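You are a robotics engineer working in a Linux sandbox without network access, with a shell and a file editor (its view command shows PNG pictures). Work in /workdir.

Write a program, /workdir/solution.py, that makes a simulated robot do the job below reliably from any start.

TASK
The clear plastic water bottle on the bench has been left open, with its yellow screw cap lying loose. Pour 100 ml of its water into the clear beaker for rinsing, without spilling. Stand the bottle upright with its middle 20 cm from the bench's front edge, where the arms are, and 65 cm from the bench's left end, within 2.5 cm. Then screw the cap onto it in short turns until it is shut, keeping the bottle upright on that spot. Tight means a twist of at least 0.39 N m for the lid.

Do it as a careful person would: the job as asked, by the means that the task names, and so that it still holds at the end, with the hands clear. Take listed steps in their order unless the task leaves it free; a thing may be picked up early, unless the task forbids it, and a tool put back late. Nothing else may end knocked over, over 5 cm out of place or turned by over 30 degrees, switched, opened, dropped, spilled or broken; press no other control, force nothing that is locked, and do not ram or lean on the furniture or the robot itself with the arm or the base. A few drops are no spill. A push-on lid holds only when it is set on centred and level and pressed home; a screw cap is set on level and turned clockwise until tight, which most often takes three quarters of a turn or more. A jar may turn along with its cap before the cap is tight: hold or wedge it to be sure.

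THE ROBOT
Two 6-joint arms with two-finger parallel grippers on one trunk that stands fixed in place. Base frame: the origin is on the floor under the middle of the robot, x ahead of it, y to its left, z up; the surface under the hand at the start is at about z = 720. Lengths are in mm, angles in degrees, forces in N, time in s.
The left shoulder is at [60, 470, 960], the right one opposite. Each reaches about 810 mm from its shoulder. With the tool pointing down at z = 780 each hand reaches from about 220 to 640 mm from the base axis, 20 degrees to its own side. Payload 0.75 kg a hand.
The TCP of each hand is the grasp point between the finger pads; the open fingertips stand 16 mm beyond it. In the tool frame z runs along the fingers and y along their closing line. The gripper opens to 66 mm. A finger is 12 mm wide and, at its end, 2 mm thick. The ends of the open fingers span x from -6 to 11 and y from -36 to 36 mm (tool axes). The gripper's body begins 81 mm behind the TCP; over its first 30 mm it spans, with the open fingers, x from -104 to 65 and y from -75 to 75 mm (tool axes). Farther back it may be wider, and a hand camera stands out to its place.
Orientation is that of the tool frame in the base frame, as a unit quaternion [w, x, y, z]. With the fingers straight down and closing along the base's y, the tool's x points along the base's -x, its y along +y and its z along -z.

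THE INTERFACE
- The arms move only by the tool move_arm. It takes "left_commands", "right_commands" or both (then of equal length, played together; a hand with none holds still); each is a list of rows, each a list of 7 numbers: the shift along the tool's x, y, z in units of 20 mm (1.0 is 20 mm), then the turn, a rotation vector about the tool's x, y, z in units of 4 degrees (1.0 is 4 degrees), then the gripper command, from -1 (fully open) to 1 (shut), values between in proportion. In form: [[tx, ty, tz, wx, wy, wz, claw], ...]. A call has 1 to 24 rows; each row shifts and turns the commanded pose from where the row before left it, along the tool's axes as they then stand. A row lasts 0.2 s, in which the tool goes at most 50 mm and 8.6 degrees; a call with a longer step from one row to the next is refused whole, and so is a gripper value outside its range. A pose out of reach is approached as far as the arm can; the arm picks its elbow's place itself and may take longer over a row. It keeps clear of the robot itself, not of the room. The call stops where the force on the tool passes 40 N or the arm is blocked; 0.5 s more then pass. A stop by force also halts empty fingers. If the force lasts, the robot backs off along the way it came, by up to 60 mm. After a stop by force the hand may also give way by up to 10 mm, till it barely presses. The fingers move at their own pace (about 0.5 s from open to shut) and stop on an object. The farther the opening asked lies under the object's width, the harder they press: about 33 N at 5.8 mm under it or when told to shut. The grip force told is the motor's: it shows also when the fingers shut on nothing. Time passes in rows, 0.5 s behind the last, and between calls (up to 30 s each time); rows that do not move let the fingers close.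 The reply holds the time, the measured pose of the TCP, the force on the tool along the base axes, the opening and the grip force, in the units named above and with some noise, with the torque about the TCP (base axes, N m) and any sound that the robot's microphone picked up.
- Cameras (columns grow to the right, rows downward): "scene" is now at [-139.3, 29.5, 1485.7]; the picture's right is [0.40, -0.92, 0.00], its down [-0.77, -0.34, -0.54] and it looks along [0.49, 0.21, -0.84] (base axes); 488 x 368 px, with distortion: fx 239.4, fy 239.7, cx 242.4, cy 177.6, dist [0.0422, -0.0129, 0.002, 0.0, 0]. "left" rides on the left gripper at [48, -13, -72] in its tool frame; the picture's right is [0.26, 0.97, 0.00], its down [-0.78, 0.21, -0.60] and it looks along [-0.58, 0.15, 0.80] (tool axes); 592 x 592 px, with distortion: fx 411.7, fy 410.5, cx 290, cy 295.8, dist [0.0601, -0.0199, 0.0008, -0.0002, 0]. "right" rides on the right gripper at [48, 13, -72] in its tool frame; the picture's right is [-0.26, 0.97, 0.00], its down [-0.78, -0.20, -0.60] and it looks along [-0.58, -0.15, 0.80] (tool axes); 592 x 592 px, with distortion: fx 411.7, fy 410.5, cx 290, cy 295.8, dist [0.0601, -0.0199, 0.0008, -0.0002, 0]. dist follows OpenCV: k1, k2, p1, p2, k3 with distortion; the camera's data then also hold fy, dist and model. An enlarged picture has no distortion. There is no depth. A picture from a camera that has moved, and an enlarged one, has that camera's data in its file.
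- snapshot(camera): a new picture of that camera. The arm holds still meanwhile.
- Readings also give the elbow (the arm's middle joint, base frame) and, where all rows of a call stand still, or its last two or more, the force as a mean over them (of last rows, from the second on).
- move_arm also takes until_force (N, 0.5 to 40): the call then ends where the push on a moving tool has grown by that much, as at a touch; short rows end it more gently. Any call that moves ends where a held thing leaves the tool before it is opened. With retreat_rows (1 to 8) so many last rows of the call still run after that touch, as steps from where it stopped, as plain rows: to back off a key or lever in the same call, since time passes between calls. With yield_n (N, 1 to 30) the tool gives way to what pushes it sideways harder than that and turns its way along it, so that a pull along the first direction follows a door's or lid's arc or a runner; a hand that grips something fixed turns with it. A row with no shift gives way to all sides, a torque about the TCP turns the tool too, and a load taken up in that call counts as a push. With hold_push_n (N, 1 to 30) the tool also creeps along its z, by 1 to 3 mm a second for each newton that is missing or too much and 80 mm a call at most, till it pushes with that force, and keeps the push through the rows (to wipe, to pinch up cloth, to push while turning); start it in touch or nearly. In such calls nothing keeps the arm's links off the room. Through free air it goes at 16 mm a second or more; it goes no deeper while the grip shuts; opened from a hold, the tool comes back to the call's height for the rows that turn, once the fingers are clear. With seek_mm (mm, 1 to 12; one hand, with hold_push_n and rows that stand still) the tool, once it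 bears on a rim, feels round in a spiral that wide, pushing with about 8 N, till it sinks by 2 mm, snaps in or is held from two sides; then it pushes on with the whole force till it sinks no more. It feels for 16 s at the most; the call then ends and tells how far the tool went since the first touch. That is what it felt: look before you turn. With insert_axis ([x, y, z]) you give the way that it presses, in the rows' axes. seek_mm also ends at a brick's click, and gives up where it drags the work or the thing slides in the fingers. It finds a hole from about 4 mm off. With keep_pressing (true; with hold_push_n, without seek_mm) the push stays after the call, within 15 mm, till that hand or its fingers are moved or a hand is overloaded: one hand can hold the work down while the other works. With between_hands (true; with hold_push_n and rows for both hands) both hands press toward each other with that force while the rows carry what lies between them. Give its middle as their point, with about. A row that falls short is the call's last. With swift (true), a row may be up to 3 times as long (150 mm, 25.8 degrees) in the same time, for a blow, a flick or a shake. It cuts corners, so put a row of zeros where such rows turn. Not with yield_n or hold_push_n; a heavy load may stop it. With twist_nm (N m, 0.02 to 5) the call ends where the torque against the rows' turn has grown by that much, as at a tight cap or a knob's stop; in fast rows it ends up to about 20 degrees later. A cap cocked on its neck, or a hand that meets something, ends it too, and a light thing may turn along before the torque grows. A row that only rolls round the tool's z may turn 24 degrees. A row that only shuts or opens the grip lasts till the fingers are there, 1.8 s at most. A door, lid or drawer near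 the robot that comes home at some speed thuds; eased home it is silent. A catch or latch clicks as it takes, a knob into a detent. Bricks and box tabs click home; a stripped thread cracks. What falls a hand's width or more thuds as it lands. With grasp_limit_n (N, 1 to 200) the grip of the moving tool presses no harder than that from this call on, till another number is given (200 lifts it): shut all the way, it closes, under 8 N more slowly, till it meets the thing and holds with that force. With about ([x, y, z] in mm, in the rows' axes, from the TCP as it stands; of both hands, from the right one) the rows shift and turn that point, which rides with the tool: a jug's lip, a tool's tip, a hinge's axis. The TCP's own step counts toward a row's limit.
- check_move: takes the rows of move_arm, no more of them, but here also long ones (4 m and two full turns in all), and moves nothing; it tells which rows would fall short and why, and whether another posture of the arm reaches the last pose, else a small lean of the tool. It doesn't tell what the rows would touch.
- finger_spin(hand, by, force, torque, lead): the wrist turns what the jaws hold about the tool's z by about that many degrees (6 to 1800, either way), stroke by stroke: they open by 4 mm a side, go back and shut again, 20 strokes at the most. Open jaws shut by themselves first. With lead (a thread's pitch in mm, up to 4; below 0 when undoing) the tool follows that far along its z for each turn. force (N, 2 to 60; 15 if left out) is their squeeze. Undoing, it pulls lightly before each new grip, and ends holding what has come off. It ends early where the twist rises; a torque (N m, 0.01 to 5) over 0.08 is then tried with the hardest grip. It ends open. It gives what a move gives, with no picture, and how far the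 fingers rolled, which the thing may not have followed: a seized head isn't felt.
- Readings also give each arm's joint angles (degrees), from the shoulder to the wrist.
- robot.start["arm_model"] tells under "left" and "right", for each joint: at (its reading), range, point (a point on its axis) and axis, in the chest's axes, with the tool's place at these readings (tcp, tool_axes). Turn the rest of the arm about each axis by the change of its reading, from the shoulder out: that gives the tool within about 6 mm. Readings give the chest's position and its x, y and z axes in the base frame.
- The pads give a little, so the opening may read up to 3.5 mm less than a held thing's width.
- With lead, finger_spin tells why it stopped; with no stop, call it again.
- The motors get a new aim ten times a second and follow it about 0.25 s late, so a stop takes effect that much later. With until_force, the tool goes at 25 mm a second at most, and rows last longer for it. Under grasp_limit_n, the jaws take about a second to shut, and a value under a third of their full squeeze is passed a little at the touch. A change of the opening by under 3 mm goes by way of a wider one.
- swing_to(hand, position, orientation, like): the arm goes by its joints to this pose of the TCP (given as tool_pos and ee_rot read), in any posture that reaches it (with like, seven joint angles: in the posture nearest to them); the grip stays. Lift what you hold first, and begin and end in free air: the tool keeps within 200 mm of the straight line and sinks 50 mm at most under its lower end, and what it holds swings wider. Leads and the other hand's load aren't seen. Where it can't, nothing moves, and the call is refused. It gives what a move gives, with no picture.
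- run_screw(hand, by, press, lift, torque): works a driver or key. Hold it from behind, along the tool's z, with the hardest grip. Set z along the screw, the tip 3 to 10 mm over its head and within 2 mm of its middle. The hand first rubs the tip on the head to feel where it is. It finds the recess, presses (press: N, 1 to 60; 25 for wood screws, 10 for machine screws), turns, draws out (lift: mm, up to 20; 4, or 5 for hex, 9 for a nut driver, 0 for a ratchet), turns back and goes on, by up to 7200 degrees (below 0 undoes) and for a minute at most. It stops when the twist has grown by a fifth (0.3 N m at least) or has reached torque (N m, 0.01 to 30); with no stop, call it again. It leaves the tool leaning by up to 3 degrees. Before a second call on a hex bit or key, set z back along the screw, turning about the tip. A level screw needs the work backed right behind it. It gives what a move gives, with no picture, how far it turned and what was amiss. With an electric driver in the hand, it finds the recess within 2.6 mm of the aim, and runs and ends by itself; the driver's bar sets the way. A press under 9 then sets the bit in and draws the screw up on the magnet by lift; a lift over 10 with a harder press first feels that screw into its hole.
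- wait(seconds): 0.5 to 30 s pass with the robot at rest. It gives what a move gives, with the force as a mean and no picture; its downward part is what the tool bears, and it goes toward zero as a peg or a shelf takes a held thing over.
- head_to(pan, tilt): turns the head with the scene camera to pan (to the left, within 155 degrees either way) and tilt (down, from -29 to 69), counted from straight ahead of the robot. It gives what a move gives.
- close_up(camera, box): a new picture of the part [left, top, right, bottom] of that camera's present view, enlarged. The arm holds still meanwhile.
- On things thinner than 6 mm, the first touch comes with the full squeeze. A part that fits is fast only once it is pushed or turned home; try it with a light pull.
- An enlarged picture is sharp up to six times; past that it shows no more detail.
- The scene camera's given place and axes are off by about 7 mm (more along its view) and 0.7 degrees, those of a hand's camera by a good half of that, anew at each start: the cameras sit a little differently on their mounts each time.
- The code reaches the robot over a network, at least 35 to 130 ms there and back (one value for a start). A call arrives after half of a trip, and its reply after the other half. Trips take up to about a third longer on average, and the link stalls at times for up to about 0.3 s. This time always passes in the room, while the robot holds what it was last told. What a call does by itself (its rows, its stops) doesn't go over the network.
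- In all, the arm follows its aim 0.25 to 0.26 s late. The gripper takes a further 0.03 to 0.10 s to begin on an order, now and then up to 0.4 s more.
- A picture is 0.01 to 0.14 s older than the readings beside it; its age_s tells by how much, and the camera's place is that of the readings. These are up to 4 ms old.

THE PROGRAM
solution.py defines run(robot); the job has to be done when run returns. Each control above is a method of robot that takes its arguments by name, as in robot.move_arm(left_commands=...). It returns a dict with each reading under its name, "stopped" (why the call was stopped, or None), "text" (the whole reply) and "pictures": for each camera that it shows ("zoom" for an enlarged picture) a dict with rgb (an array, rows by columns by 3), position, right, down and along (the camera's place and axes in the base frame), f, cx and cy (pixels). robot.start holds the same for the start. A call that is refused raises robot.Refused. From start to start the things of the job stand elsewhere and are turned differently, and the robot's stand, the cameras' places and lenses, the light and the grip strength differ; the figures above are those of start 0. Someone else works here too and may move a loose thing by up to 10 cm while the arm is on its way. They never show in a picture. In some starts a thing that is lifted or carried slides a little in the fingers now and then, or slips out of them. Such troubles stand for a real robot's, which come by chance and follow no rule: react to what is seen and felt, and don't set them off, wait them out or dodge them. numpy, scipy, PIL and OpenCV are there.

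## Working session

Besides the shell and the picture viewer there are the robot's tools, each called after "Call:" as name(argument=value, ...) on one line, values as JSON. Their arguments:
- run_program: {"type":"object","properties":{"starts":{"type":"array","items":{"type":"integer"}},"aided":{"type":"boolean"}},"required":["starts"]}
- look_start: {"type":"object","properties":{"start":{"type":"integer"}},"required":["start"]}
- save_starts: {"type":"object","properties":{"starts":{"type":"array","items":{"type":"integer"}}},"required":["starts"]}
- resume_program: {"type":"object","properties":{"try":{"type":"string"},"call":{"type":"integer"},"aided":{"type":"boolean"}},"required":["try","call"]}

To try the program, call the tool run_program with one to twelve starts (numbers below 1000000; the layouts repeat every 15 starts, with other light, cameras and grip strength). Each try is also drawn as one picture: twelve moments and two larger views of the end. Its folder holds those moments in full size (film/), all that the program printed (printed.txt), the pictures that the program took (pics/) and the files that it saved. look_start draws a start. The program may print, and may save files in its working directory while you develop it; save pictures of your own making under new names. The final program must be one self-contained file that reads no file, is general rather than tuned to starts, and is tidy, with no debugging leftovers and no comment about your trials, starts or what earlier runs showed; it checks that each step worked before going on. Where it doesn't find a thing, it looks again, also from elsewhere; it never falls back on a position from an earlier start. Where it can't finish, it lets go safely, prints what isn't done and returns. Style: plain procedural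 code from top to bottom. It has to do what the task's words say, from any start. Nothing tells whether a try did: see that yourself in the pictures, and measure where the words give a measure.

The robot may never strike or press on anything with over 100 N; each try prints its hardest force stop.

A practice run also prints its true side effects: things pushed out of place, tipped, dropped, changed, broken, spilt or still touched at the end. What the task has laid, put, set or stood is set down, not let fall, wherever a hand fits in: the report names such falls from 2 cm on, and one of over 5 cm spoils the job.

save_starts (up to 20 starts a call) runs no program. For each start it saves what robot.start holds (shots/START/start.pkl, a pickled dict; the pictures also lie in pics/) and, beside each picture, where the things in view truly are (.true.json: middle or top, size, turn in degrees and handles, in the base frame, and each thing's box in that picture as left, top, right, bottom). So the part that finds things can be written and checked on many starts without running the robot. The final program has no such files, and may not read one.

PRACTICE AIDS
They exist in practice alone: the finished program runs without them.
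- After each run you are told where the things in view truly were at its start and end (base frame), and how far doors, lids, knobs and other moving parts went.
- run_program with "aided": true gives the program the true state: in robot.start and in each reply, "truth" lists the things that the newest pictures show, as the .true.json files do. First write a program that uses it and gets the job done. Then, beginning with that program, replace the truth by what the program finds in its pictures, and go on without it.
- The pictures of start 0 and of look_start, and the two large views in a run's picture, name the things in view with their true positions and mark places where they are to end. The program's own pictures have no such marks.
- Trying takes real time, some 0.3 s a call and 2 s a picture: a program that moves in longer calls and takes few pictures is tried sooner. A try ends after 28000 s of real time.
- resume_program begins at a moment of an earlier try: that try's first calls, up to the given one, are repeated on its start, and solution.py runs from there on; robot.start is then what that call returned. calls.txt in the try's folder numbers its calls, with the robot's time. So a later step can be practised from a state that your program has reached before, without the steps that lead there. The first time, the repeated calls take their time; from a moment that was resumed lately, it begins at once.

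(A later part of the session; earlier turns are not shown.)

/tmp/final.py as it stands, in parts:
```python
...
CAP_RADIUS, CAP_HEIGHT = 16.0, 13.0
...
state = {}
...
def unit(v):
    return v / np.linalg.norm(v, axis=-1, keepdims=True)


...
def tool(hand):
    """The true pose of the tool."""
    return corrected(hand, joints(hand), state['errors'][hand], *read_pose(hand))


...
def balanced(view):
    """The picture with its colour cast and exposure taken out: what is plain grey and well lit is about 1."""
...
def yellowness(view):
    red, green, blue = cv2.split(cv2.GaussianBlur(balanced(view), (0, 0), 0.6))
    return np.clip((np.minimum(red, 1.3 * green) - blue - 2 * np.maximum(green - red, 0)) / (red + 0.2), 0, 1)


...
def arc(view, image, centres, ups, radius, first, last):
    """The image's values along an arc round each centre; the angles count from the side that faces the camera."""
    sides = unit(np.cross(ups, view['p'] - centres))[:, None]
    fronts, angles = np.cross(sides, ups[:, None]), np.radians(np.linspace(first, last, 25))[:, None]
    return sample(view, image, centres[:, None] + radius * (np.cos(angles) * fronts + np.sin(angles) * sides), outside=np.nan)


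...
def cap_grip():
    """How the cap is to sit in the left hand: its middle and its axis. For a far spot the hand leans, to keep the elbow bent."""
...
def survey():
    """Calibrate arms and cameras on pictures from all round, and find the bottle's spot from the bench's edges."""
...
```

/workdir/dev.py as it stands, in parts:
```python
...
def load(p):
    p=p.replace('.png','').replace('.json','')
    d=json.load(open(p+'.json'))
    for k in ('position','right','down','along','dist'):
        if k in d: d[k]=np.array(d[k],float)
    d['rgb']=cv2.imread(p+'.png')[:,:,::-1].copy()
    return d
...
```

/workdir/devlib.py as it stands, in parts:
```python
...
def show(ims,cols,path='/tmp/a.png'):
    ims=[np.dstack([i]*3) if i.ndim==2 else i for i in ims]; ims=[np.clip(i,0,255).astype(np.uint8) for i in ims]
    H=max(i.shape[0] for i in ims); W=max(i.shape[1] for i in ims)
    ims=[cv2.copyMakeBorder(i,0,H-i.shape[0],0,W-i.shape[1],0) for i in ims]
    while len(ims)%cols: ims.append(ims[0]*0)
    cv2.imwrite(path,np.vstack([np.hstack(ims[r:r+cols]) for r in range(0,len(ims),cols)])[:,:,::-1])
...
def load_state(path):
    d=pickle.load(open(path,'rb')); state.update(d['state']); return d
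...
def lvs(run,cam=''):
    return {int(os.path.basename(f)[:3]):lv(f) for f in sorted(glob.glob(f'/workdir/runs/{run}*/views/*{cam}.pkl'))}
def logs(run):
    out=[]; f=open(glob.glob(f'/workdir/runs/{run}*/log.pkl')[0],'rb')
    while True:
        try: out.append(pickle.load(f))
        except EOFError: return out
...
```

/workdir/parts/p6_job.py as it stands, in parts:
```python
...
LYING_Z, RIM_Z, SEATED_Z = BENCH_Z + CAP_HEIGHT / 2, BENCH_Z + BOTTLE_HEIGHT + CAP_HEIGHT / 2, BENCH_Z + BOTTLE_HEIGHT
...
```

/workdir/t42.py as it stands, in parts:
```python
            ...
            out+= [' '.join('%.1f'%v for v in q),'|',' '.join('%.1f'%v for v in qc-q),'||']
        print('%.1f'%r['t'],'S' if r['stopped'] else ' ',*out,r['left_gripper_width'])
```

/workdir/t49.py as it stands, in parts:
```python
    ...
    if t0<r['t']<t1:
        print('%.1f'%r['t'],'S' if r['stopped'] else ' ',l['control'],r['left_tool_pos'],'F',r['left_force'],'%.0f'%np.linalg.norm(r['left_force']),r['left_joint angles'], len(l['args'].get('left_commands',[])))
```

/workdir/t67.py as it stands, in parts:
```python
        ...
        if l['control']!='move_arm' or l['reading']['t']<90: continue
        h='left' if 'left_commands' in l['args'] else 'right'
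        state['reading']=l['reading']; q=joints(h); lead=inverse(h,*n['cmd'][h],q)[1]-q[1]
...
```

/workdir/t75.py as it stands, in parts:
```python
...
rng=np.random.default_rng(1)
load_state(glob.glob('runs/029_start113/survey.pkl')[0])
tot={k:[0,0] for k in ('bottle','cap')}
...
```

Call:
run_program(starts=[132,133,134,135,136,137,138,139,140,141,142,143])

```text
start 132: the program ran to its end; ended at 585 s after 431 calls; force stops 0; side effects: none; picture: runs/032_start132/film.png
truly, at the start (base frame, mm): deionised water bottle middle [421.0, -207.0, 826.0], turned 94.0 degrees; lab beaker middle [534.0, -35.0, 767.0], turned 149.0 degrees; bench top top [560.0, -320.0, 720.0], turned -90.0 degrees; lid middle [340.0, 100.0, 726.0], turned -90.0 degrees; sponge middle [520.0, 230.0, 735.0]; tester switch middle [607.0, 0.0, 746.0], turned to -12.0 degrees (shut -12.0, open 12.0); lot card middle [540.0, -300.0, 721.0], turned -95.0 degrees; test button middle [650.0, 18.0, 776.0], slid to -0.0 (shut 0.0, open 3.0); tester socket contacts middle [648.0, 100.0, 773.0], slid to -0.0 (shut 0.0, open 2.0); connector part middle [554.0, -385.0, 736.0], turned -98.0 degrees; creased connector part middle [559.0, -190.0, 736.0], turned -105.0 degrees; continuity tester middle [670.0, 60.0, 748.0], turned -90.0 degrees; connector part middle [569.0, -455.0, 736.0], turned -70.0 degrees
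truly, at the end (base frame, mm): deionised water bottle middle [398.0, 8.0, 826.0], turned 89.0 degrees; lab beaker middle [534.0, -35.0, 767.0], turned 149.0 degrees; bench top top [560.0, -320.0, 720.0], turned -90.0 degrees; lid middle [398.0, 8.0, 930.0], turned 56.0 degrees; lot card middle [540.0, -300.0, 721.0], turned -95.0 degrees; creased connector part middle [559.0, -190.0, 736.0], turned -105.0 degrees; connector part middle [554.0, -385.0, 736.0], turned -98.0 degrees; ioniser fan middle [620.0, 549.0, 835.0], turned to -0.0 degrees (shut 0.0, open 360.0); part tray middle [700.0, -300.0, 724.0], turned -90.0 degrees; connector part middle [723.0, -276.0, 739.0], turned -93.0 degrees; connector part middle [723.0, -230.0, 739.0], turned -87.0 degrees; tester switch middle [607.0, 0.0, 746.0], turned to -12.0 degrees (shut -12.0, open 12.0); connector part middle [723.0, -324.0, 739.0], turned -82.0 degrees; bench ioniser middle [620.0, 547.0, 812.0], turned -90.0 degrees; connector part middle [723.0, -370.0, 739.0], turned -96.0 degrees; test button middle [650.0, 18.0, 776.0], slid to -0.0 (shut 0.0, open 3.0)
truly, parts that move: tester switch turns from -12 (shut) to 12 (open) degrees: -12 at the start, -12 to -12 on the way, -12 at the end; test button slides from 0 (shut) to 3 (open) mm: -0 at the start, -0 to -0 on the way, -0 at the end; tester socket contacts slides from 0 (shut) to 2 (open) mm: -0 at the start, -0 to -0 on the way, -0 at the end; ioniser fan turns from 0 (shut) to 360 (open) degrees: -0 at the start, -0 to -0 on the way, -0 at the end; ioniser switch turns from -12 (shut) to 12 (open) degrees: -12 at the start, -12 to -12 on the way, -12 at the end; flux remover spray trigger turns from 0 (shut) to 20 (open) degrees: -0 at the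 start, -0 to -0 on the way, -0 at the end; board two forty-three socket contacts slides from 0 (shut) to 2 (open) mm: -0 at the start, -0 to -0 on the way, -0 at the end; parts scale tare button slides from 0 (shut) to 2 (open) mm: -0 at the start, -0 to -0 on the way, -0 at the end
Poured 99 ml; the bottle stands shut on its spot.

start 133: the program ran to its end; ended at 645 s after 488 calls; force stops 0; side effects: none; picture: runs/032_start133/film.png
truly, at the start (base frame, mm): deionised water bottle middle [516.0, -88.0, 826.0], turned -118.0 degrees; lab beaker middle [504.0, 109.0, 767.0], turned 169.0 degrees; bench top top [610.0, -320.0, 720.0], turned -90.0 degrees; lid middle [390.0, 100.0, 726.0], turned -90.0 degrees; sponge middle [570.0, 230.0, 735.0]; creased connector part middle [609.0, -190.0, 736.0], turned -105.0 degrees; lot card middle [590.0, -300.0, 721.0], turned -95.0 degrees; tester switch middle [657.0, 0.0, 746.0], turned to -12.0 degrees (shut -12.0, open 12.0); tester socket contacts middle [698.0, 100.0, 773.0], slid to -0.0 (shut 0.0, open 2.0)
truly, at the end (base frame, mm): deionised water bottle middle [447.0, 3.0, 826.0], turned -120.0 degrees; lab beaker middle [504.0, 109.0, 767.0], turned 169.0 degrees; bench top top [610.0, -320.0, 720.0], turned -90.0 degrees; lid middle [447.0, 3.0, 930.0], turned -16.0 degrees; lot card middle [590.0, -300.0, 721.0], turned -95.0 degrees; creased connector part middle [609.0, -190.0, 736.0], turned -105.0 degrees; ioniser fan middle [670.0, 549.0, 835.0], turned to -0.0 degrees (shut 0.0, open 360.0); part tray middle [750.0, -300.0, 724.0], turned -90.0 degrees; tester switch middle [657.0, 0.0, 746.0], turned to -12.0 degrees (shut -12.0, open 12.0); connector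 part middle [773.0, -276.0, 739.0], turned -93.0 degrees; connector part middle [773.0, -230.0, 739.0], turned -87.0 degrees; connector part middle [773.0, -324.0, 739.0], turned -82.0 degrees
truly, parts that move: tester switch turns from -12 (shut) to 12 (open) degrees: -12 at the start, -12 to -12 on the way, -12 at the end; tester socket contacts slides from 0 (shut) to 2 (open) mm: -0 at the start, -0 to -0 on the way, -0 at the end; ioniser fan turns from 0 (shut) to 360 (open) degrees: -0 at the start, -0 to -0 on the way, -0 at the end; ioniser switch turns from -12 (shut) to 12 (open) degrees: -12 at the start, -12 to -12 on the way, -12 at the end; test button slides from 0 (shut) to 3 (open) mm: -0 at the start, -0 to -0 on the way, -0 at the end; parts scale tare button slides from 0 (shut) to 2 (open) mm: -0 at the start, -0 to -0 on the way, -0 at the end
Poured 102 ml; the bottle stands shut on its spot.

start 134: the program ran to its end; ended at 558 s after 423 calls; force stops 0; side effects: none; picture: runs/032_start134/film.png
truly, at the start (base frame, mm): deionised water bottle middle [374.0, -192.0, 826.0], turned 20.0 degrees; lab beaker middle [429.0, 110.0, 767.0], turned -161.0 degrees; bench top top [510.0, -320.0, 720.0], turned -90.0 degrees; lid middle [290.0, 100.0, 726.0], turned -90.0 degrees; lot card middle [490.0, -300.0, 721.0], turned -95.0 degrees; connector part middle [504.0, -385.0, 736.0], turned -98.0 degrees; creased connector part middle [509.0, -190.0, 736.0], turned -105.0 degrees; connector part middle [519.0, -455.0, 736.0], turned -70.0 degrees; sponge middle [470.0, 230.0, 735.0]; tester switch middle [557.0, 0.0, 746.0], turned to -12.0 degrees (shut -12.0, open 12.0); part tray middle [650.0, -300.0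, 724.0], turned -90.0 degrees; test button middle [600.0, 18.0, 776.0], slid to -0.0 (shut 0.0, open 3.0); tester socket contacts middle [598.0, 100.0, 773.0], slid to -0.0 (shut 0.0, open 2.0)
truly, at the end (base frame, mm): deionised water bottle middle [348.0, 10.0, 826.0], turned 20.0 degrees; lab beaker middle [429.0, 110.0, 767.0], turned -161.0 degrees; bench top top [510.0, -320.0, 720.0], turned -90.0 degrees; lid middle [348.0, 10.0, 930.0], turned 52.0 degrees; lot card middle [490.0, -300.0, 721.0], turned -95.0 degrees; creased connector part middle [509.0, -190.0, 736.0], turned -105.0 degrees; connector part middle [504.0, -385.0, 736.0], turned -98.0 degrees; ioniser fan middle [570.0, 549.0, 835.0], turned to -0.0 degrees (shut 0.0, open 360.0); connector part middle [519.0, -455.0, 736.0], turned -70.0 degrees; part tray middle [650.0, -300.0, 724.0], turned -90.0 degrees; connector part middle [673.0, -276.0, 739.0], turned -93.0 degrees; connector part middle [673.0, -230.0, 739.0], turned -87.0 degrees; bench ioniser middle [570.0, 547.0, 812.0], turned -90.0 degrees; connector part middle [673.0, -324.0, 739.0], turned -82.0 degrees; connector part middle [673.0, -370.0, 739.0], turned -96.0 degrees; tester switch middle [557.0, 0.0, 746.0], turned to -12.0 degrees (shut -12.0, open 12.0)
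truly, parts that move: tester switch turns from -12 (shut) to 12 (open) degrees: -12 at the start, -12 to -12 on the way, -12 at the end; test button slides from 0 (shut) to 3 (open) mm: -0 at the start, -0 to -0 on the way, -0 at the end; tester socket contacts slides from 0 (shut) to 2 (open) mm: -0 at the start, -0 to -0 on the way, -0 at the end; ioniser fan turns from 0 (shut) to 360 (open) degrees: -0 at the start, -0 to -0 on the way, -0 at the end; flux remover spray trigger turns from 0 (shut) to 20 (open) degrees: -0 at the start, -0 to -0 on the way, -0 at the end; board two forty-three socket contacts slides from 0 (shut) to 2 (open) mm: -0 at the start, -0 to -0 on the way, -0 at the end; ioniser switch turns from -12 (shut) to 12 (open) degrees: -12 at the start, -12 to -12 on the way, -12 at the end; parts scale tare button slides from 0 (shut) to 2 (open) mm: -0 at the start, -0 to -0 on the way, -0 at the end
Poured 101 ml; the bottle stands shut on its spot.

start 135: the program ran to its end; ended at 546 s after 407 calls; force stops 0; side effects: none; picture: runs/032_start135/film.png
truly, at the start (base frame, mm): deionised water bottle middle [360.0, -56.0, 826.0], turned -81.0 degrees; lab beaker middle [441.0, 45.0, 767.0], turned -8.0 degrees; bench top top [510.0, -320.0, 720.0], turned -90.0 degrees; lid middle [290.0, 100.0, 726.0], turned -90.0 degrees; sponge middle [470.0, 230.0, 735.0]; creased connector part middle [509.0, -190.0, 736.0], turned -105.0 degrees; tester socket contacts middle [598.0, 100.0, 773.0], slid to -0.0 (shut 0.0, open 2.0); tester switch middle [557.0, 0.0, 746.0], turned to -12.0 degrees (shut -12.0, open 12.0); test button middle [600.0, 18.0, 776.0], slid to -0.0 (shut 0.0, open 3.0); lot card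 middle [490.0, -300.0, 721.0], turned -95.0 degrees; continuity tester middle [620.0, 60.0, 748.0], turned -90.0 degrees; connector part middle [504.0, -385.0, 736.0], turned -98.0 degrees
truly, at the end (base frame, mm): deionised water bottle middle [351.0, 8.0, 826.0], turned -85.0 degrees; lab beaker middle [441.0, 45.0, 767.0], turned -8.0 degrees; bench top top [510.0, -320.0, 720.0], turned -90.0 degrees; lid middle [351.0, 8.0, 930.0], turned 59.0 degrees; lot card middle [490.0, -300.0, 721.0], turned -95.0 degrees; creased connector part middle [509.0, -190.0, 736.0], turned -105.0 degrees; connector part middle [504.0, -385.0, 736.0], turned -98.0 degrees; ioniser fan middle [570.0, 549.0, 835.0], turned to -0.0 degrees (shut 0.0, open 360.0); part tray middle [650.0, -300.0, 724.0], turned -90.0 degrees; connector part middle [673.0, -276.0, 739.0], turned -93.0 degrees; connector part middle [673.0, -230.0, 739.0], turned -87.0 degrees; bench ioniser middle [570.0, 547.0, 812.0], turned -90.0 degrees; connector part middle [673.0, -324.0, 739.0], turned -82.0 degrees; tester switch middle [557.0, 0.0, 746.0], turned to -12.0 degrees (shut -12.0, open 12.0); connector part middle [673.0, -370.0, 739.0], turned -96.0 degrees; test button middle [600.0, 18.0, 776.0], slid to -0.0 (shut 0.0, open 3.0)
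truly, parts that move: tester socket contacts slides from 0 (shut) to 2 (open) mm: -0 at the start, -0 to -0 on the way, -0 at the end; tester switch turns from -12 (shut) to 12 (open) degrees: -12 at the start, -12 to -12 on the way, -12 at the end; test button slides from 0 (shut) to 3 (open) mm: -0 at the start, -0 to -0 on the way, -0 at the end; ioniser fan turns from 0 (shut) to 360 (open) degrees: -0 at the start, -0 to -0 on the way, -0 at the end; ioniser switch turns from -12 (shut) to 12 (open) degrees: -12 at the start, -12 to -12 on the way, -12 at the end; flux remover spray trigger turns from 0 (shut) to 20 (open) degrees: -0 at the start, -0 to -0 on the way, -0 at the end; parts scale tare button slides from 0 (shut) to 2 (open) mm: -0 at the start, -0 to -0 on the way, -0 at the end; board two forty-three socket contacts slides from 0 (shut) to 2 (open) mm: -0 at the start, -0 to -0 on the way, -0 at the end
Poured 100 ml; the bottle stands shut on its spot.

start 136: the program ran to its end; ended at 627 s after 464 calls; force stops 0; side effects: none; picture: runs/032_start136/film.png
truly, at the start (base frame, mm): deionised water bottle middle [541.0, -96.0, 826.0], turned 149.0 degrees; lab beaker middle [474.0, 165.0, 767.0], turned 125.0 degrees; bench top top [610.0, -270.0, 720.0], turned -90.0 degrees; lid middle [390.0, 150.0, 726.0], turned -90.0 degrees; sponge middle [570.0, 280.0, 735.0]; creased connector part middle [609.0, -140.0, 736.0], turned -105.0 degrees; lot card middle [590.0, -250.0, 721.0], turned -95.0 degrees
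truly, at the end (base frame, mm): deionised water bottle middle [453.0, 68.0, 826.0], turned 158.0 degrees; lab beaker middle [474.0, 165.0, 767.0], turned 125.0 degrees; bench top top [610.0, -270.0, 720.0], turned -90.0 degrees; lid middle [453.0, 68.0, 930.0], turned 0.0 degrees; lot card middle [590.0, -250.0, 721.0], turned -95.0 degrees; creased connector part middle [609.0, -140.0, 736.0], turned -105.0 degrees; part tray middle [750.0, -250.0, 724.0], turned -90.0 degrees; ioniser fan middle [670.0, 599.0, 835.0], turned to -0.0 degrees (shut 0.0, open 360.0); circuit board middle [630.0, -510.0, 723.0], turned -82.0 degrees
truly, parts that move: ioniser fan turns from 0 (shut) to 360 (open) degrees: -0 at the start, -0 to -0 on the way, -0 at the end; ioniser switch turns from -12 (shut) to 12 (open) degrees: -12 at the start, -12 to -12 on the way, -12 at the end; tester socket contacts slides from 0 (shut) to 2 (open) mm: -0 at the start, -0 to -0 on the way, -0 at the end; test button slides from 0 (shut) to 3 (open) mm: -0 at the start, -0 to -0 on the way, -0 at the end; tester switch turns from -12 (shut) to 12 (open) degrees: -12 at the start, -12 to -12 on the way, -12 at the end; board two forty-three socket contacts slides from 0 (shut) to 2 (open) mm: -0 at the start, -0 to -0 on the way, -0 at the end; parts scale tare button slides from 0 (shut) to 2 (open) mm: -0 at the start, -0 to -0 on the way, -0 at the end
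Poured 99 ml; the bottle stands shut on its spot.

start 137: the program ran to its end; ended at 739 s after 580 calls; force stops 0; side effects: none; picture: runs/032_start137/film.png
truly, at the start (base frame, mm): deionised water bottle middle [374.0, -198.0, 826.0], turned 66.0 degrees; lab beaker middle [514.0, 34.0, 767.0], turned -152.0 degrees; bench top top [560.0, -370.0, 720.0], turned -90.0 degrees; lid middle [340.0, 50.0, 726.0], turned -90.0 degrees; sponge middle [520.0, 180.0, 735.0]; tester socket contacts middle [648.0, 50.0, 773.0], slid to -0.0 (shut 0.0, open 2.0); tester switch middle [607.0, -50.0, 746.0], turned to -12.0 degrees (shut -12.0, open 12.0); test button middle [650.0, -32.0, 776.0], slid to -0.0 (shut 0.0, open 3.0); creased connector part middle [559.0, -240.0, 736.0], turned -105.0 degrees; lot card middle [540.0, -350.0, 721.0], turned -95.0 degrees; continuity tester middle [670.0, 10.0, 748.0], turned -90.0 degrees
truly, at the end (base frame, mm): deionised water bottle middle [405.0, -34.0, 826.0], turned 50.0 degrees; lab beaker middle [514.0, 34.0, 767.0], turned -152.0 degrees; bench top top [560.0, -370.0, 720.0], turned -90.0 degrees; lid middle [405.0, -34.0, 930.0], turned 60.0 degrees; creased connector part middle [559.0, -240.0, 736.0], turned -105.0 degrees; lot card middle [540.0, -350.0, 721.0], turned -95.0 degrees; connector part middle [554.0, -435.0, 736.0], turned -98.0 degrees; ioniser fan middle [620.0, 499.0, 835.0], turned to -0.0 degrees (shut 0.0, open 360.0); tester switch middle [607.0, -50.0, 746.0], turned to -12.0 degrees (shut -12.0, open 12.0); test button middle [650.0, -32.0, 776.0], slid to -0.0 (shut 0.0, open 3.0); connector part middle [569.0, -505.0, 736.0], turned -70.0 degrees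; bench ioniser middle [620.0, 497.0, 812.0], turned -90.0 degrees; part tray middle [700.0, -350.0, 724.0], turned -90.0 degrees; connector part middle [723.0, -280.0, 739.0], turned -87.0 degrees; connector part middle [723.0, -326.0, 739.0], turned -93.0 degrees; connector part middle [723.0, -374.0, 739.0], turned -82.0 degrees
truly, parts that move: tester socket contacts slides from 0 (shut) to 2 (open) mm: -0 at the start, -0 to -0 on the way, -0 at the end; tester switch turns from -12 (shut) to 12 (open) degrees: -12 at the start, -12 to -12 on the way, -12 at the end; test button slides from 0 (shut) to 3 (open) mm: -0 at the start, -0 to -0 on the way, -0 at the end; ioniser fan turns from 0 (shut) to 360 (open) degrees: -0 at the start, -0 to -0 on the way, -0 at the end; ioniser switch turns from -12 (shut) to 12 (open) degrees: -12 at the start, -12 to -12 on the way, -12 at the end; flux remover spray trigger turns from 0 (shut) to 20 (open) degrees: -0 at the start, -0 to -0 on the way, -0 at the end; board two forty-three socket contacts slides from 0 (shut) to 2 (open) mm: -0 at the start, -0 to -0 on the way, -0 at the end; parts scale tare button slides from 0 (shut) to 2 (open) mm: -0 at the start, -0 to -0 on the way, -0 at the end
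Poured 100 ml; the bottle stands shut on its spot.

start 138: the program ran to its end; ended at 654 s after 500 calls; force stops 0; side effects: none; picture: runs/032_start138/film.png
truly, at the start (base frame, mm): deionised water bottle middle [376.0, -47.0, 826.0], turned 70.0 degrees; lab beaker middle [562.0, 54.0, 767.0], turned 170.0 degrees; bench top top [610.0, -270.0, 720.0], turned -90.0 degrees; lid middle [390.0, 150.0, 726.0], turned -90.0 degrees; creased connector part middle [609.0, -140.0, 736.0], turned -105.0 degrees; sponge middle [570.0, 280.0, 735.0]; lot card middle [590.0, -250.0, 721.0], turned -95.0 degrees
truly, at the end (base frame, mm): deionised water bottle middle [451.0, 59.0, 826.0], turned 51.0 degrees; lab beaker middle [562.0, 54.0, 767.0], turned 170.0 degrees; bench top top [610.0, -270.0, 720.0], turned -90.0 degrees; lid middle [451.0, 59.0, 930.0], turned 49.0 degrees; lot card middle [590.0, -250.0, 721.0], turned -95.0 degrees; creased connector part middle [609.0, -140.0, 736.0], turned -105.0 degrees; ioniser fan middle [670.0, 599.0, 835.0], turned to -0.0 degrees (shut 0.0, open 360.0); part tray middle [750.0, -250.0, 724.0], turned -90.0 degrees; circuit board middle [630.0, -510.0, 723.0], turned -82.0 degrees
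truly, parts that move: ioniser fan turns from 0 (shut) to 360 (open) degrees: -0 at the start, -0 to -0 on the way, -0 at the end; ioniser switch turns from -12 (shut) to 12 (open) degrees: -12 at the start, -12 to -12 on the way, -12 at the end; tester socket contacts slides from 0 (shut) to 2 (open) mm: -0 at the start, -0 to -0 on the way, -0 at the end; test button slides from 0 (shut) to 3 (open) mm: -0 at the start, -0 to -0 on the way, -0 at the end; tester switch turns from -12 (shut) to 12 (open) degrees: -12 at the start, -12 to -12 on the way, -12 at the end; board two forty-three socket contacts slides from 0 (shut) to 2 (open) mm: -0 at the start, -0 to -0 on the way, -0 at the end; parts scale tare button slides from 0 (shut) to 2 (open) mm: -0 at the start, -0 to -0 on the way, -0 at the end
Poured 98 ml; the bottle stands shut on its spot.

start 139: the program ran to its end; ended at 612 s after 474 calls; force stops 0; side effects: none; picture: runs/032_start139/film.png
truly, at the start (base frame, mm): deionised water bottle middle [559.0, -48.0, 826.0], turned 95.0 degrees; lab beaker middle [372.0, 182.0, 767.0], turned 106.0 degrees; bench top top [560.0, -320.0, 720.0], turned -90.0 degrees; lid middle [340.0, 100.0, 726.0], turned -90.0 degrees; sponge middle [520.0, 230.0, 735.0]; connector part middle [573.0, -787.0, 761.0], turned -94.0 degrees; tester socket contacts middle [648.0, 100.0, 773.0], slid to -0.0 (shut 0.0, open 2.0); board two forty-two socket contacts middle [598.0, -743.0, 749.0], slid to -0.0 (shut 0.0, open 2.0); circuit board middle [612.0, -744.0, 749.0], turned -94.0 degrees; tester switch middle [607.0, 0.0, 746.0], turned to -12.0 degrees (shut -12.0, open 12.0)
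truly, at the end (base frame, mm): deionised water bottle middle [401.0, 6.0, 826.0], turned 112.0 degrees; lab beaker middle [372.0, 182.0, 767.0], turned 106.0 degrees; bench top top [560.0, -320.0, 720.0], turned -90.0 degrees; lid middle [401.0, 6.0, 930.0], turned -66.0 degrees; lot card middle [540.0, -300.0, 721.0], turned -95.0 degrees; creased connector part middle [559.0, -190.0, 736.0], turned -105.0 degrees; ioniser fan middle [620.0, 548.0, 835.0], turned to -0.0 degrees (shut 0.0, open 360.0); part tray middle [700.0, -300.0, 724.0], turned -90.0 degrees; bench ioniser middle [620.0, 547.0, 812.0], turned -90.0 degrees; connector part middle [723.0, -277.0, 739.0], turned -93.0 degrees; connector part middle [723.0, -230.0, 739.0], turned -87.0 degrees; tester switch middle [607.0, 0.0, 746.0], turned to -12.0 degrees (shut -12.0, open 12.0); connector part middle [723.0, -324.0, 739.0], turned -82.0 degrees; connector part middle [723.0, -371.0, 739.0], turned -96.0 degrees; test button middle [650.0, 18.0, 776.0], slid to -0.0 (shut 0.0, open 3.0)
truly, parts that move: tester socket contacts slides from 0 (shut) to 2 (open) mm: -0 at the start, -0 to -0 on the way, -0 at the end; board two forty-two socket contacts slides from 0 (shut) to 2 (open) mm: -0 at the start, -0 to -0 on the way, -0 at the end; tester switch turns from -12 (shut) to 12 (open) degrees: -12 at the start, -12 to -12 on the way, -12 at the end; ioniser fan turns from 0 (shut) to 360 (open) degrees: -0 at the start, -0 to -0 on the way, -0 at the end; ioniser switch turns from -12 (shut) to 12 (open) degrees: -12 at the start, -12 to -12 on the way, -12 at the end; flux remover spray trigger turns from 0 (shut) to 20 (open) degrees: -0 at the start, -0 to -0 on the way, -0 at the end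; test button slides from 0 (shut) to 3 (open) mm: -0 at the start, -0 to -0 on the way, -0 at the end; parts scale tare button slides from 0 (shut) to 2 (open) mm: -0 at the start, -0 to -0 on the way, -0 at the end
Poured 101 ml; the bottle stands shut on its spot.

start 140: the program ran to its end; ended at 630 s after 484 calls; force stops 0; side effects: none; picture: runs/032_start140/film.png
truly, at the start (base frame, mm): deionised water bottle middle [299.0, 16.0, 826.0], turned 146.0 degrees; lab beaker middle [496.0, -21.0, 767.0], turned 1.0 degrees; bench top top [510.0, -320.0, 720.0], turned -90.0 degrees; lid middle [290.0, 100.0, 726.0], turned -90.0 degrees; sponge middle [470.0, 230.0, 735.0]; creased connector part middle [509.0, -190.0, 736.0], turned -105.0 degrees; tester socket contacts middle [598.0, 100.0, 773.0], slid to -0.0 (shut 0.0, open 2.0); lot card middle [490.0, -300.0, 721.0], turned -95.0 degrees; test button middle [600.0, 18.0, 776.0], slid to -0.0 (shut 0.0, open 3.0); continuity tester middle [620.0, 60.0, 748.0], turned -90.0 degrees; connector part middle [504.0, -385.0, 736.0], turned -98.0 degrees
truly, at the end (base frame, mm): deionised water bottle middle [356.0, 9.0, 826.0], turned 127.0 degrees; lab beaker middle [496.0, -21.0, 767.0], turned 1.0 degrees; bench top top [510.0, -320.0, 720.0], turned -90.0 degrees; lid middle [356.0, 9.0, 930.0], turned 144.0 degrees; lot card middle [490.0, -300.0, 721.0], turned -95.0 degrees; creased connector part middle [509.0, -190.0, 736.0], turned -105.0 degrees; connector part middle [504.0, -385.0, 736.0], turned -98.0 degrees; ioniser fan middle [570.0, 548.0, 835.0], turned to -0.0 degrees (shut 0.0, open 360.0); connector part middle [519.0, -456.0, 736.0],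 turned -70.0 degrees; part tray middle [650.0, -300.0, 724.0], turned -90.0 degrees; connector part middle [673.0, -277.0, 739.0], turned -93.0 degrees; connector part middle [673.0, -230.0, 739.0], turned -87.0 degrees; bench ioniser middle [570.0, 547.0, 812.0], turned -90.0 degrees; connector part middle [673.0, -324.0, 739.0], turned -82.0 degrees; connector part middle [673.0, -371.0, 739.0], turned -96.0 degrees; tester switch middle [557.0, 0.0, 746.0], turned to -12.0 degrees (shut -12.0, open 12.0)
truly, parts that move: tester socket contacts slides from 0 (shut) to 2 (open) mm: -0 at the start, -0 to -0 on the way, -0 at the end; test button slides from 0 (shut) to 3 (open) mm: -0 at the start, -0 to -0 on the way, -0 at the end; ioniser fan turns from 0 (shut) to 360 (open) degrees: -0 at the start, -0 to -0 on the way, -0 at the end; flux remover spray trigger turns from 0 (shut) to 20 (open) degrees: -0 at the start, -0 to -0 on the way, -0 at the end; ioniser switch turns from -12 (shut) to 12 (open) degrees: -12 at the start, -12 to -12 on the way, -12 at the end; tester switch turns from -12 (shut) to 12 (open) degrees: -12 at the start, -12 to -12 on the way, -12 at the end; board two forty-three socket contacts slides from 0 (shut) to 2 (open) mm: -0 at the start, -0 to -0 on the way, -0 at the end; parts scale tare button slides from 0 (shut) to 2 (open) mm: -0 at the start, -0 to -0 on the way, -0 at the end
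Poured 100 ml; the bottle stands shut on its spot.

start 141: the program ran to its end; ended at 635 s after 474 calls; force stops 0; side effects: none; picture: runs/032_start141/film.png
truly, at the start (base frame, mm): deionised water bottle middle [469.0, -29.0, 826.0], turned -178.0 degrees; lab beaker middle [496.0, 74.0, 767.0], turned 146.0 degrees; bench top top [560.0, -270.0, 720.0], turned -90.0 degrees; lid middle [340.0, 150.0, 726.0], turned -90.0 degrees; creased connector part middle [559.0, -140.0, 736.0], turned -105.0 degrees; lot card middle [540.0, -250.0, 721.0], turned -95.0 degrees; tester switch middle [607.0, 50.0, 746.0], turned to -12.0 degrees (shut -12.0, open 12.0); test button middle [650.0, 68.0, 776.0], slid to -0.0 (shut 0.0, open 3.0); sponge middle [520.0, 280.0, 735.0]
truly, at the end (base frame, mm): deionised water bottle middle [403.0, 60.0, 826.0], turned 178.0 degrees; lab beaker middle [496.0, 74.0, 767.0], turned 146.0 degrees; bench top top [560.0, -270.0, 720.0], turned -90.0 degrees; lot card middle [540.0, -250.0, 721.0], turned -95.0 degrees; lid middle [403.0, 60.0, 930.0], turned 67.0 degrees; part tray middle [700.0, -250.0, 724.0], turned -90.0 degrees; ioniser fan middle [620.0, 599.0, 835.0], turned to -0.0 degrees (shut 0.0, open 360.0); connector part middle [723.0, -274.0, 739.0], turned -82.0 degrees; connector part middle [723.0, -226.0, 739.0], turned -93.0 degrees; circuit board middle [580.0, -510.0, 723.0], turned -82.0 degrees; connector part middle [723.0, -180.0, 739.0], turned -87.0 degrees; bench ioniser middle [620.0, 597.0, 812.0], turned -90.0 degrees; tester switch middle [607.0, 50.0, 746.0], turned to -12.0 degrees (shut -12.0, open 12.0)
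truly, parts that move: tester switch turns from -12 (shut) to 12 (open) degrees: -12 at the start, -12 to -12 on the way, -12 at the end; test button slides from 0 (shut) to 3 (open) mm: -0 at the start, -0 to -0 on the way, -0 at the end; ioniser fan turns from 0 (shut) to 360 (open) degrees: -0 at the start, -0 to -0 on the way, -0 at the end; board two forty-three socket contacts slides from 0 (shut) to 2 (open) mm: -0 at the start, -0 to -0 on the way, -0 at the end; ioniser switch turns from -12 (shut) to 12 (open) degrees: -12 at the start, -12 to -12 on the way, -12 at the end; tester socket contacts slides from 0 (shut) to 2 (open) mm: -0 at the start, -0 to -0 on the way, -0 at the end; flux remover spray trigger turns from 0 (shut) to 20 (open) degrees: -0 at the start, -0 to -0 on the way, -0 at the end; parts scale tare button slides from 0 (shut) to 2 (open) mm: -0 at the start, -0 to -0 on the way, -0 at the end
pour: the right arm was stopped on its way
Poured 100 ml; the bottle stands shut on its spot.

start 142: the program ran to its end; ended at 1366 s after 1224 calls; force stops 0; side effects: water bottle/cap was dropped, not set down; picture: runs/032_start142/film.png
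truly, at the start (base frame, mm): deionised water bottle middle [400.0, -70.0, 826.0], turned -90.0 degrees; lab beaker middle [439.0, 72.0, 767.0], turned -66.0 degrees; bench top top [510.0, -320.0, 720.0], turned -90.0 degrees; creased connector part middle [509.0, -190.0, 736.0], turned -105.0 degrees; lid middle [290.0, 100.0, 726.0], turned -90.0 degrees; tester switch middle [557.0, 0.0, 746.0], turned to -12.0 degrees (shut -12.0, open 12.0); lot card middle [490.0, -300.0, 721.0], turned -95.0 degrees; test button middle [600.0, 18.0, 776.0], slid to -0.0 (shut 0.0, open 3.0); sponge middle [470.0, 230.0, 735.0]; connector part middle [504.0, -385.0, 736.0], turned -98.0 degrees; tester socket contacts middle [598.0, 100.0, 773.0], slid to -0.0 (shut 0.0, open 2.0)
truly, at the end (base frame, mm): deionised water bottle middle [353.0, 8.0, 826.0], turned -89.0 degrees; lab beaker middle [466.0, 70.0, 767.0], turned -58.0 degrees; bench top top [510.0, -320.0, 720.0], turned -90.0 degrees; lot card middle [490.0, -300.0, 721.0], turned -95.0 degrees; creased connector part middle [509.0, -190.0, 736.0], turned -105.0 degrees; connector part middle [504.0, -385.0, 736.0], turned -98.0 degrees; ioniser fan middle [570.0, 549.0, 835.0], turned to -0.0 degrees (shut 0.0, open 360.0); connector part middle [519.0, -455.0, 736.0], turned -70.0 degrees; part tray middle [650.0, -300.0, 724.0], turned -90.0 degrees; bench ioniser middle [570.0, 547.0, 812.0], turned -90.0 degrees; connector part middle [673.0, -276.0, 739.0], turned -93.0 degrees; connector part middle [673.0, -230.0, 739.0], turned -87.0 degrees; connector part middle [673.0, -324.0, 739.0], turned -82.0 degrees; tester switch middle [557.0, 0.0, 746.0], turned to -12.0 degrees (shut -12.0, open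 12.0); test button middle [600.0, 18.0, 776.0], slid to -0.0 (shut 0.0, open 3.0); circuit board middle [530.0, -560.0, 723.0], turned -82.0 degrees
truly, parts that move: tester switch turns from -12 (shut) to 12 (open) degrees: -12 at the start, -12 to -12 on the way, -12 at the end; test button slides from 0 (shut) to 3 (open) mm: -0 at the start, -0 to -0 on the way, -0 at the end; tester socket contacts slides from 0 (shut) to 2 (open) mm: -0 at the start, -0 to -0 on the way, -0 at the end; ioniser fan turns from 0 (shut) to 360 (open) degrees: -0 at the start, -0 to -0 on the way, -0 at the end; ioniser switch turns from -12 (shut) to 12 (open) degrees: -12 at the start, -12 to -12 on the way, -12 at the end; flux remover spray trigger turns from 0 (shut) to 20 (open) degrees: -0 at the start, -0 to -0 on the way, -0 at the end; parts scale tare button slides from 0 (shut) to 2 (open) mm: -0 at the start, -0 to -0 on the way, -0 at the end; board two forty-three socket contacts slides from 0 (shut) to 2 (open) mm: -0 at the start, -0 to -0 on the way, -0 at the end
stand_and_cap: the cap slipped out of the hand
stand_and_cap: the cap did not go onto the neck
stand_and_cap: the cap did not go onto the neck
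make_room: the left arm was stopped on its way
stand_and_cap: the cap was not found
stand_and_cap: the cap was not found
stand_and_cap: the cap was not found
Not done: stand the bottle on its spot and set the cap on; screw the cap tight; leave the bottle on its spot

start 143: the program ran to its end; ended at 679 s after 526 calls; force stops 0; side effects: none; picture: runs/032_start143/film.png
truly, at the start (base frame, mm): deionised water bottle middle [612.0, -98.0, 826.0], turned 11.0 degrees; lab beaker middle [477.0, 108.0, 767.0], turned 6.0 degrees; bench top top [610.0, -320.0, 720.0], turned -90.0 degrees; lid middle [390.0, 100.0, 726.0], turned -90.0 degrees
truly, at the end (base frame, mm): deionised water bottle middle [456.0, 9.0, 826.0], turned 35.0 degrees; lab beaker middle [477.0, 108.0, 767.0], turned 6.0 degrees; bench top top [610.0, -320.0, 720.0], turned -90.0 degrees; lid middle [456.0, 9.0, 930.0], turned -12.0 degrees; lot card middle [590.0, -300.0, 721.0], turned -95.0 degrees; creased connector part middle [609.0, -190.0, 736.0], turned -105.0 degrees; ioniser fan middle [670.0, 549.0, 835.0], turned to -0.0 degrees (shut 0.0, open 360.0); part tray middle [750.0, -300.0, 724.0], turned -90.0 degrees; tester switch middle [657.0, 0.0, 746.0], turned to -12.0 degrees (shut -12.0, open 12.0)
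truly, parts that move: ioniser fan turns from 0 (shut) to 360 (open) degrees: -0 at the start, -0 to -0 on the way, -0 at the end; ioniser switch turns from -12 (shut) to 12 (open) degrees: -12 at the start, -12 to -12 on the way, -12 at the end; tester socket contacts slides from 0 (shut) to 2 (open) mm: -0 at the start, -0 to -0 on the way, -0 at the end; flux remover spray trigger turns from 0 (shut) to 20 (open) degrees: -0 at the start, -0 to -0 on the way, -0 at the end; test button slides from 0 (shut) to 3 (open) mm: -0 at the start, -0 to -0 on the way, -0 at the end; tester switch turns from -12 (shut) to 12 (open) degrees: -12 at the start, -12 to -12 on the way, -12 at the end; parts scale tare button slides from 0 (shut) to 2 (open) mm: -0 at the start, -0 to -0 on the way, -0 at the end
Poured 98 ml; the bottle stands shut on its spot.
```

```bash
cd /workdir; python3 summ.py 032 | grep -E "^==|cap z|!" | sed -e 's/survey.*//' | cut -c1-190 | head -44; grep -B5 -A3 "TROUBLE" runs/032_start141/notes.txt | cut -c1-200; grep -vE " sink | dip | level|follow|confirm beaker" runs/032_start142/notes.txt | awk '$1>330 && $1<560' | cut -c1-120 | head -40
```

```text
== 32_start132 
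  ml 16 53 84 97 100 | bottle slides  | cap z 13.1 12.8 12.9 13.0 12.9
== 32_start133 
  ml 23 64 82 97 102 | bottle slides  | cap z 13.3 13.4 13.4 13.3 13.2
== 32_start134 
  ml 26 69 84 95 102 | bottle slides  | cap z 11.6 11.4 11.5 11.5 11.4
== 32_start135 
  ml 20 54 83 96 100 | bottle slides  | cap z 13.7 13.2 12.8 13.0 13.1
== 32_start136 
  ml 3 37 74 90 95 99 | bottle slides 5 6 | cap z 11.1 11.0 11.0 11.0 10.9
== 32_start137 
  ml 18 37 38 65 85 94 100 | bottle slides 33 | cap z 15.1 17.5 17.8 17.7 17.6
== 32_start138 
  ml 14 53 82 92 91 92 94 98 | bottle slides 5 | cap z 12.3 11.9 12.0 12.0 11.5
== 32_start139 
  ml 13 49 79 89 101 | bottle slides -4 4 -4 4 -4 | cap z 12.8 13.3 13.1 13.2 13.0
== 32_start140 
  ml 24 65 86 96 98 100 | bottle slides  | cap z 12.0 12.5 12.6 12.2 11.9 12.5 12.3 12.1 11.8
== 32_start141 
  ml 17 55 82 94 100 | bottle slides  | cap z 13.8 13.4 13.3 13.5 13.4
  !  170.2 STOPPED move_arm stopped in row 16 (right hand): the held thing left the tool; the commanded pose is now the measured one
  !  170.2 TROUBLE the right arm was stopped on its way
== 32_start142 
  ml 18 58 80 96 102 | bottle slides 11 | cap z 14.6 21.7 21.7 12.3 12.8 12.9 10.0 9.5 12.3 12.9 12.8 9.6 12.7 12.7 9.4 10.6 12.4 12.8 12.3 9.6 12.5 12.8 10.1 10.3 12.4 12.6 12.2 12.2 11.9 1
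  rim [354.18, 15.38, 938.92] shares [0.74, 0.84]   !  422.8 STOPPED move_arm stopped in row 1 (left hand): the held thing left the tool; the commanded pose is now the measured one
  !  422.8 SOUND heard: thud
  !  423.9 TROUBLE the cap slipped out of the hand
  !  819.9 TROUBLE the cap did not go onto the neck
  ! 1181.9 TROUBLE the cap did not go onto the neck
  ! 1186.0 STOPPED move_arm stopped in row 14 (left hand): the held thing left the tool; the commanded pose is now the measured one
  ! 1186.0 SOUND heard: thud
  ! 1186.0 TROUBLE the left arm was stopped on its way
  ! 1230.1 TROUBLE the cap was not found
  ! 1266.7 TROUBLE the cap was not found
  ! 1304.1 TROUBLE the cap was not found
== 32_start143 
  ml 8 47 76 88 98 98 98 | bottle slides  | cap z 12.6 12.7 12.7 12.7 12.8
 144.6 standing [-0.53  0.   -0.03] 2.04
 156.0 standing [0.25 0.53 0.19] 2.16
 165.7 standing [1.03 2.09 0.25] 1.45
 165.7 bottle in hand [-93.91   0.46 -14.14] [-0.99  0.   -0.17] 58.50 31.70
 170.2 STOPPED move_arm stopped in row 16 (right hand): the held thing left the tool; the commanded pose is now the measured one
 170.2 TROUBLE the right arm was stopped on its way
 186.0 find beaker [498.   75.5] 0.80
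 186.0 find bottle [481.5 -14.5] 0.83
 186.0 side grip 0.80 60 10
 342.4 find filled beaker [447.  72.] 0.56
 342.4 find cap [296. 102.] 0.99
 342.4 cap grip 0.89 -92.33
 351.9 confirm lying cap [-0.6 -0.3] 1.21
 355.4 confirm lying cap [-0.3  0.6] 1.22
 370.8 cap in hand [ 0.36  0.19 14.6 ] [-0.33  0.   -0.95] 1.00 30.30 32.80
 374.0 stand 0.98 75
 397.4 standing [-1.56  1.31 -1.21] 1.47
 408.4 standing [ 0.78  0.25 -0.81] 1.20
 408.4 bottle in hand [-91.98  -0.78 -15.39] [-0.98 -0.   -0.17] 58.70 31.30
 413.6 cap in hand [ 2.99 -0.05 21.73] [-0.35  0.   -0.94] 1.00 30.10 31.40
 413.6 confirm bottle [-1.2  2.4] 0.87
 413.6 ring [353.87  15.87 919.5 ] 0.74
 417.7 cap in hand [ 3.02 -0.12 21.69] [-0.35  0.   -0.94] 1.00 30.10 32.00
 417.7 confirm bottle [-1.5  1.8] 0.67
 417.7 ring [353.85  15.58 919.5 ] 0.84
 417.7 rim [354.18  15.38 938.92]
 422.8 STOPPED move_arm stopped in row 1 (left hand): the held thing left the tool; the commanded pose is now the measur
 422.8 SOUND heard: thud
 423.9 TROUBLE the cap slipped out of the hand
 447.2 find filled beaker [447.  72.] 0.56
 447.2 find cap [419. -12.] 0.99
 447.2 find cap [419. -12.] 0.99
 457.5 confirm filled beaker [-1.8 -1.8] 0.60
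 492.8 find filled beaker [474.   70.5] 0.51
 492.8 cap grip 0.18 -8.32
 505.5 confirm lying cap [-3.3  0.3] 1.11
 509.1 confirm lying cap [0.9 0. ] 1.13
 526.0 cap in hand [ 1.25  0.48 12.28] [-0.33  0.   -0.95] 0.85 30.30 32.30
 530.2 stand 1.00 75
 554.3 standing [ 1.56  0.25 -1.1 ] 1.50
```

```bash
cd /workdir
cat > t78.py <<'EOF'
from devlib import *
V=lvs('032_start142','left'); ims=[]
for t in (355.4,370.8,417.7,505.5,509.1,526.0):
    v=min(V.values(),key=lambda v:abs(v['t']-t)); y=cv2.GaussianBlur(yellowness(v),(0,0),12); y[:150]=0; r,c=np.unravel_index(y.argmax(),y.shape)
    r,c=np.clip([r,c],110,592-110); ims.append(cv2.resize(v['rgb'][r-110:r+110,c-110:c+110],(330,330),interpolation=cv2.INTER_CUBIC))
show(ims,3)
EOF
python3 t78.py
```

```text
(no output)
```

View /tmp/a.png

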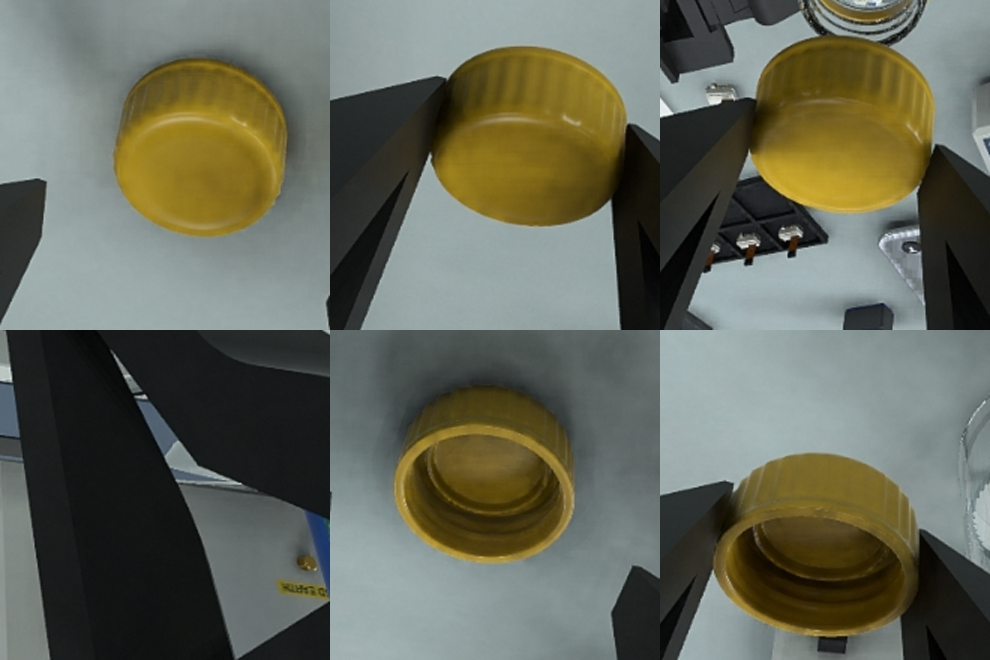

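```bash
cd /workdir && cat > t79.py <<'EOF'
from devlib import *
import re
nums=lambda s:[float(x) for x in re.findall(r'-?\d+\.?\d*(?:e-?\d+)?',s)]
def hollow(view,middle,up):
    red=cv2.GaussianBlur(balanced(view)[...,0],(0,0),1.0)
    top=np.array([middle+CAP_HEIGHT/2*up]); rings=np.array([arc(view,red,top,np.array([up]),r,-180,180)[0] for r in (8,9,10,11,12,14)])
    return np.nanpercentile((rings[:-1].min(axis=0)/rings[-1]),25)
for r in sorted(glob.glob('runs/029*')+glob.glob('runs/032*')+glob.glob('runs/028*')):
    N=open(r+'/notes.txt').read().splitlines(); load_state(r+'/survey.pkl'); mid,up=cap_grip()
    l=[l for l in N if 'cap in hand' in l]; L=logs(r[5:])
    x=nums(l[0]); g=[e for e in L if e['control']=='move_arm' and 'left_commands' in e['args'] and e['args']['left_commands'][0][6]==1 and 25<e['reading']['left_gripper_width']<34][0]
    k=L.index(g); zs=[]
    for e in (L[k-1],g):
        state['reading']=e['reading']; p,R=tool('left'); zs.append((p+R@mid)[2]-LYING_Z)
    V={}
    for f in glob.glob(r+'/views/*left.pkl'):
        v=pickle.load(open(f,'rb'))
        if any(abs(v['t']-nums(a)[0])<0.06 for a in l): v['rgb']=cv2.imdecode(v['rgb'],1); V[round(v['t'],1)]=v
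    H=[]
    for a in l[:1]+l[3:4]:
        a=nums(a); v=min(V.values(),key=lambda v:abs(v['t']-a[0])); p,R=v['tools']['left']; H.append(hollow(v,p+R@np.array(a[1:4]),R@unit(np.array(a[4:7]))))
    print(r[-3:],'plan %.1f'%mid[2],'read %.1f %.1f'%tuple(zs),'slack %.1f'%((mid-np.array(x[1:4]))@up),'Fz %.0f'%g['reading']['left_force'][2],'h',np.round(H,2),end=' | ' if int(r[-2:])%2 else '\n')
EOF
python3 t79.py
```

```text
t75 plan 12.0 read 1.1 1.0 slack 0.8 Fz 6 h [0.79 1.11] | t76 plan 12.0 read 2.6 2.6 slack 0.7 Fz 20 h [1.   1.12]
t77 plan 12.8 read 0.8 0.5 slack 4.5 Fz 6 h [0.92 1.18] | t78 plan 12.0 read 0.8 0.3 slack 0.4 Fz 7 h [0.93 1.21]
t80 plan 12.0 read 0.6 0.5 slack 0.4 Fz 8 h [1.17 1.13]
t81 plan 12.0 read 0.0 -0.1 slack 0.2 Fz 7 h [0.79 1.06] | t82 plan 12.0 read 0.8 1.4 slack 2.3 Fz -0 h [0.79 1.22]
t83 plan 12.5 read 0.0 0.0 slack 2.5 Fz 7 h [1.06 1.15] | t85 plan 12.2 read 0.4 0.3 slack 1.2 Fz 5 h [0.86 1.13] | t86 plan 12.2 read -0.0 0.1 slack 0.7 Fz 2 h [0.9  1.11]
t87 plan 12.0 read 0.3 -0.3 slack 0.8 Fz 5 h [0.82 1.07] | t88 plan 12.2 read 0.7 0.6 slack -0.8 Fz 5 h [1.02 1.12]
105 plan 12.0 read 1.2 1.1 slack -0.2 Fz 9 h [0.82 1.13] | 106 plan 12.0 read 1.1 0.8 slack -0.6 Fz 10 h [1.07 1.04]
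107 plan 12.8 read 0.9 1.2 slack 1.9 Fz 6 h [0.9  1.12] | 108 plan 12.0 read 0.6 0.9 slack 1.2 Fz 1 h [0.94 1.09]
109 plan 12.0 read 0.8 0.6 slack 0.3 Fz 6 h [0.91 1.07] | 110 plan 12.0 read 0.7 0.6 slack 0.2 Fz 6 h [1.18 1.16]
111 plan 12.0 read 0.2 0.2 slack 0.0 Fz 8 h [0.78 1.12] | 112 plan 12.0 read 0.7 0.4 slack 1.3 Fz 5 h [0.82 1.16]
113 plan 12.5 read 1.2 2.3 slack 1.8 Fz -1 h [1.05 1.1 ] | 114 plan 12.0 read 0.7 0.5 slack 3.4 Fz 7 h [1.06 1.09]
115 plan 12.0 read 0.7 1.0 slack 2.0 Fz 6 h [0.85 1.11] | 116 plan 12.2 read -0.0 -0.0 slack 0.4 Fz 4 h [0.91 1.11]
132 plan 12.0 read 1.2 1.4 slack 1.1 Fz 5 h [0.82 1.01]
133 plan 12.2 read 1.4 1.3 slack 0.9 Fz 6 h [1.01 1.09] | 134 plan 12.0 read 0.1 0.2 slack -0.5 Fz 5 h [0.83 1.1 ]
135 plan 12.0 read 1.5 1.4 slack 1.5 Fz 6 h [0.8  1.15] | 136 plan 12.0 read 0.9 0.7 slack -0.8 Fz 6 h [1.09 1.15]
137 plan 12.8 read 0.3 0.2 slack 1.3 Fz 6 h [0.93 1.13] | 138 plan 12.0 read -0.0 -0.1 slack -0.2 Fz 5 h [0.95 1.11]
139 plan 12.0 read 0.2 -0.1 slack -0.1 Fz 5 h [1.03 1.11] | 140 plan 12.0 read -0.0 -0.1 slack -0.3 Fz 4 h [1.12 1.17]
141 plan 12.0 read 1.3 1.8 slack 1.5 Fz 8 h [0.8  1.03] | 142 plan 12.0 read 0.8 0.9 slack 1.9 Fz 5 h [0.82 0.43]
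143 plan 12.5 read 0.2 0.0 slack -0.8 Fz 6 h [1.06 1.15] | 
```

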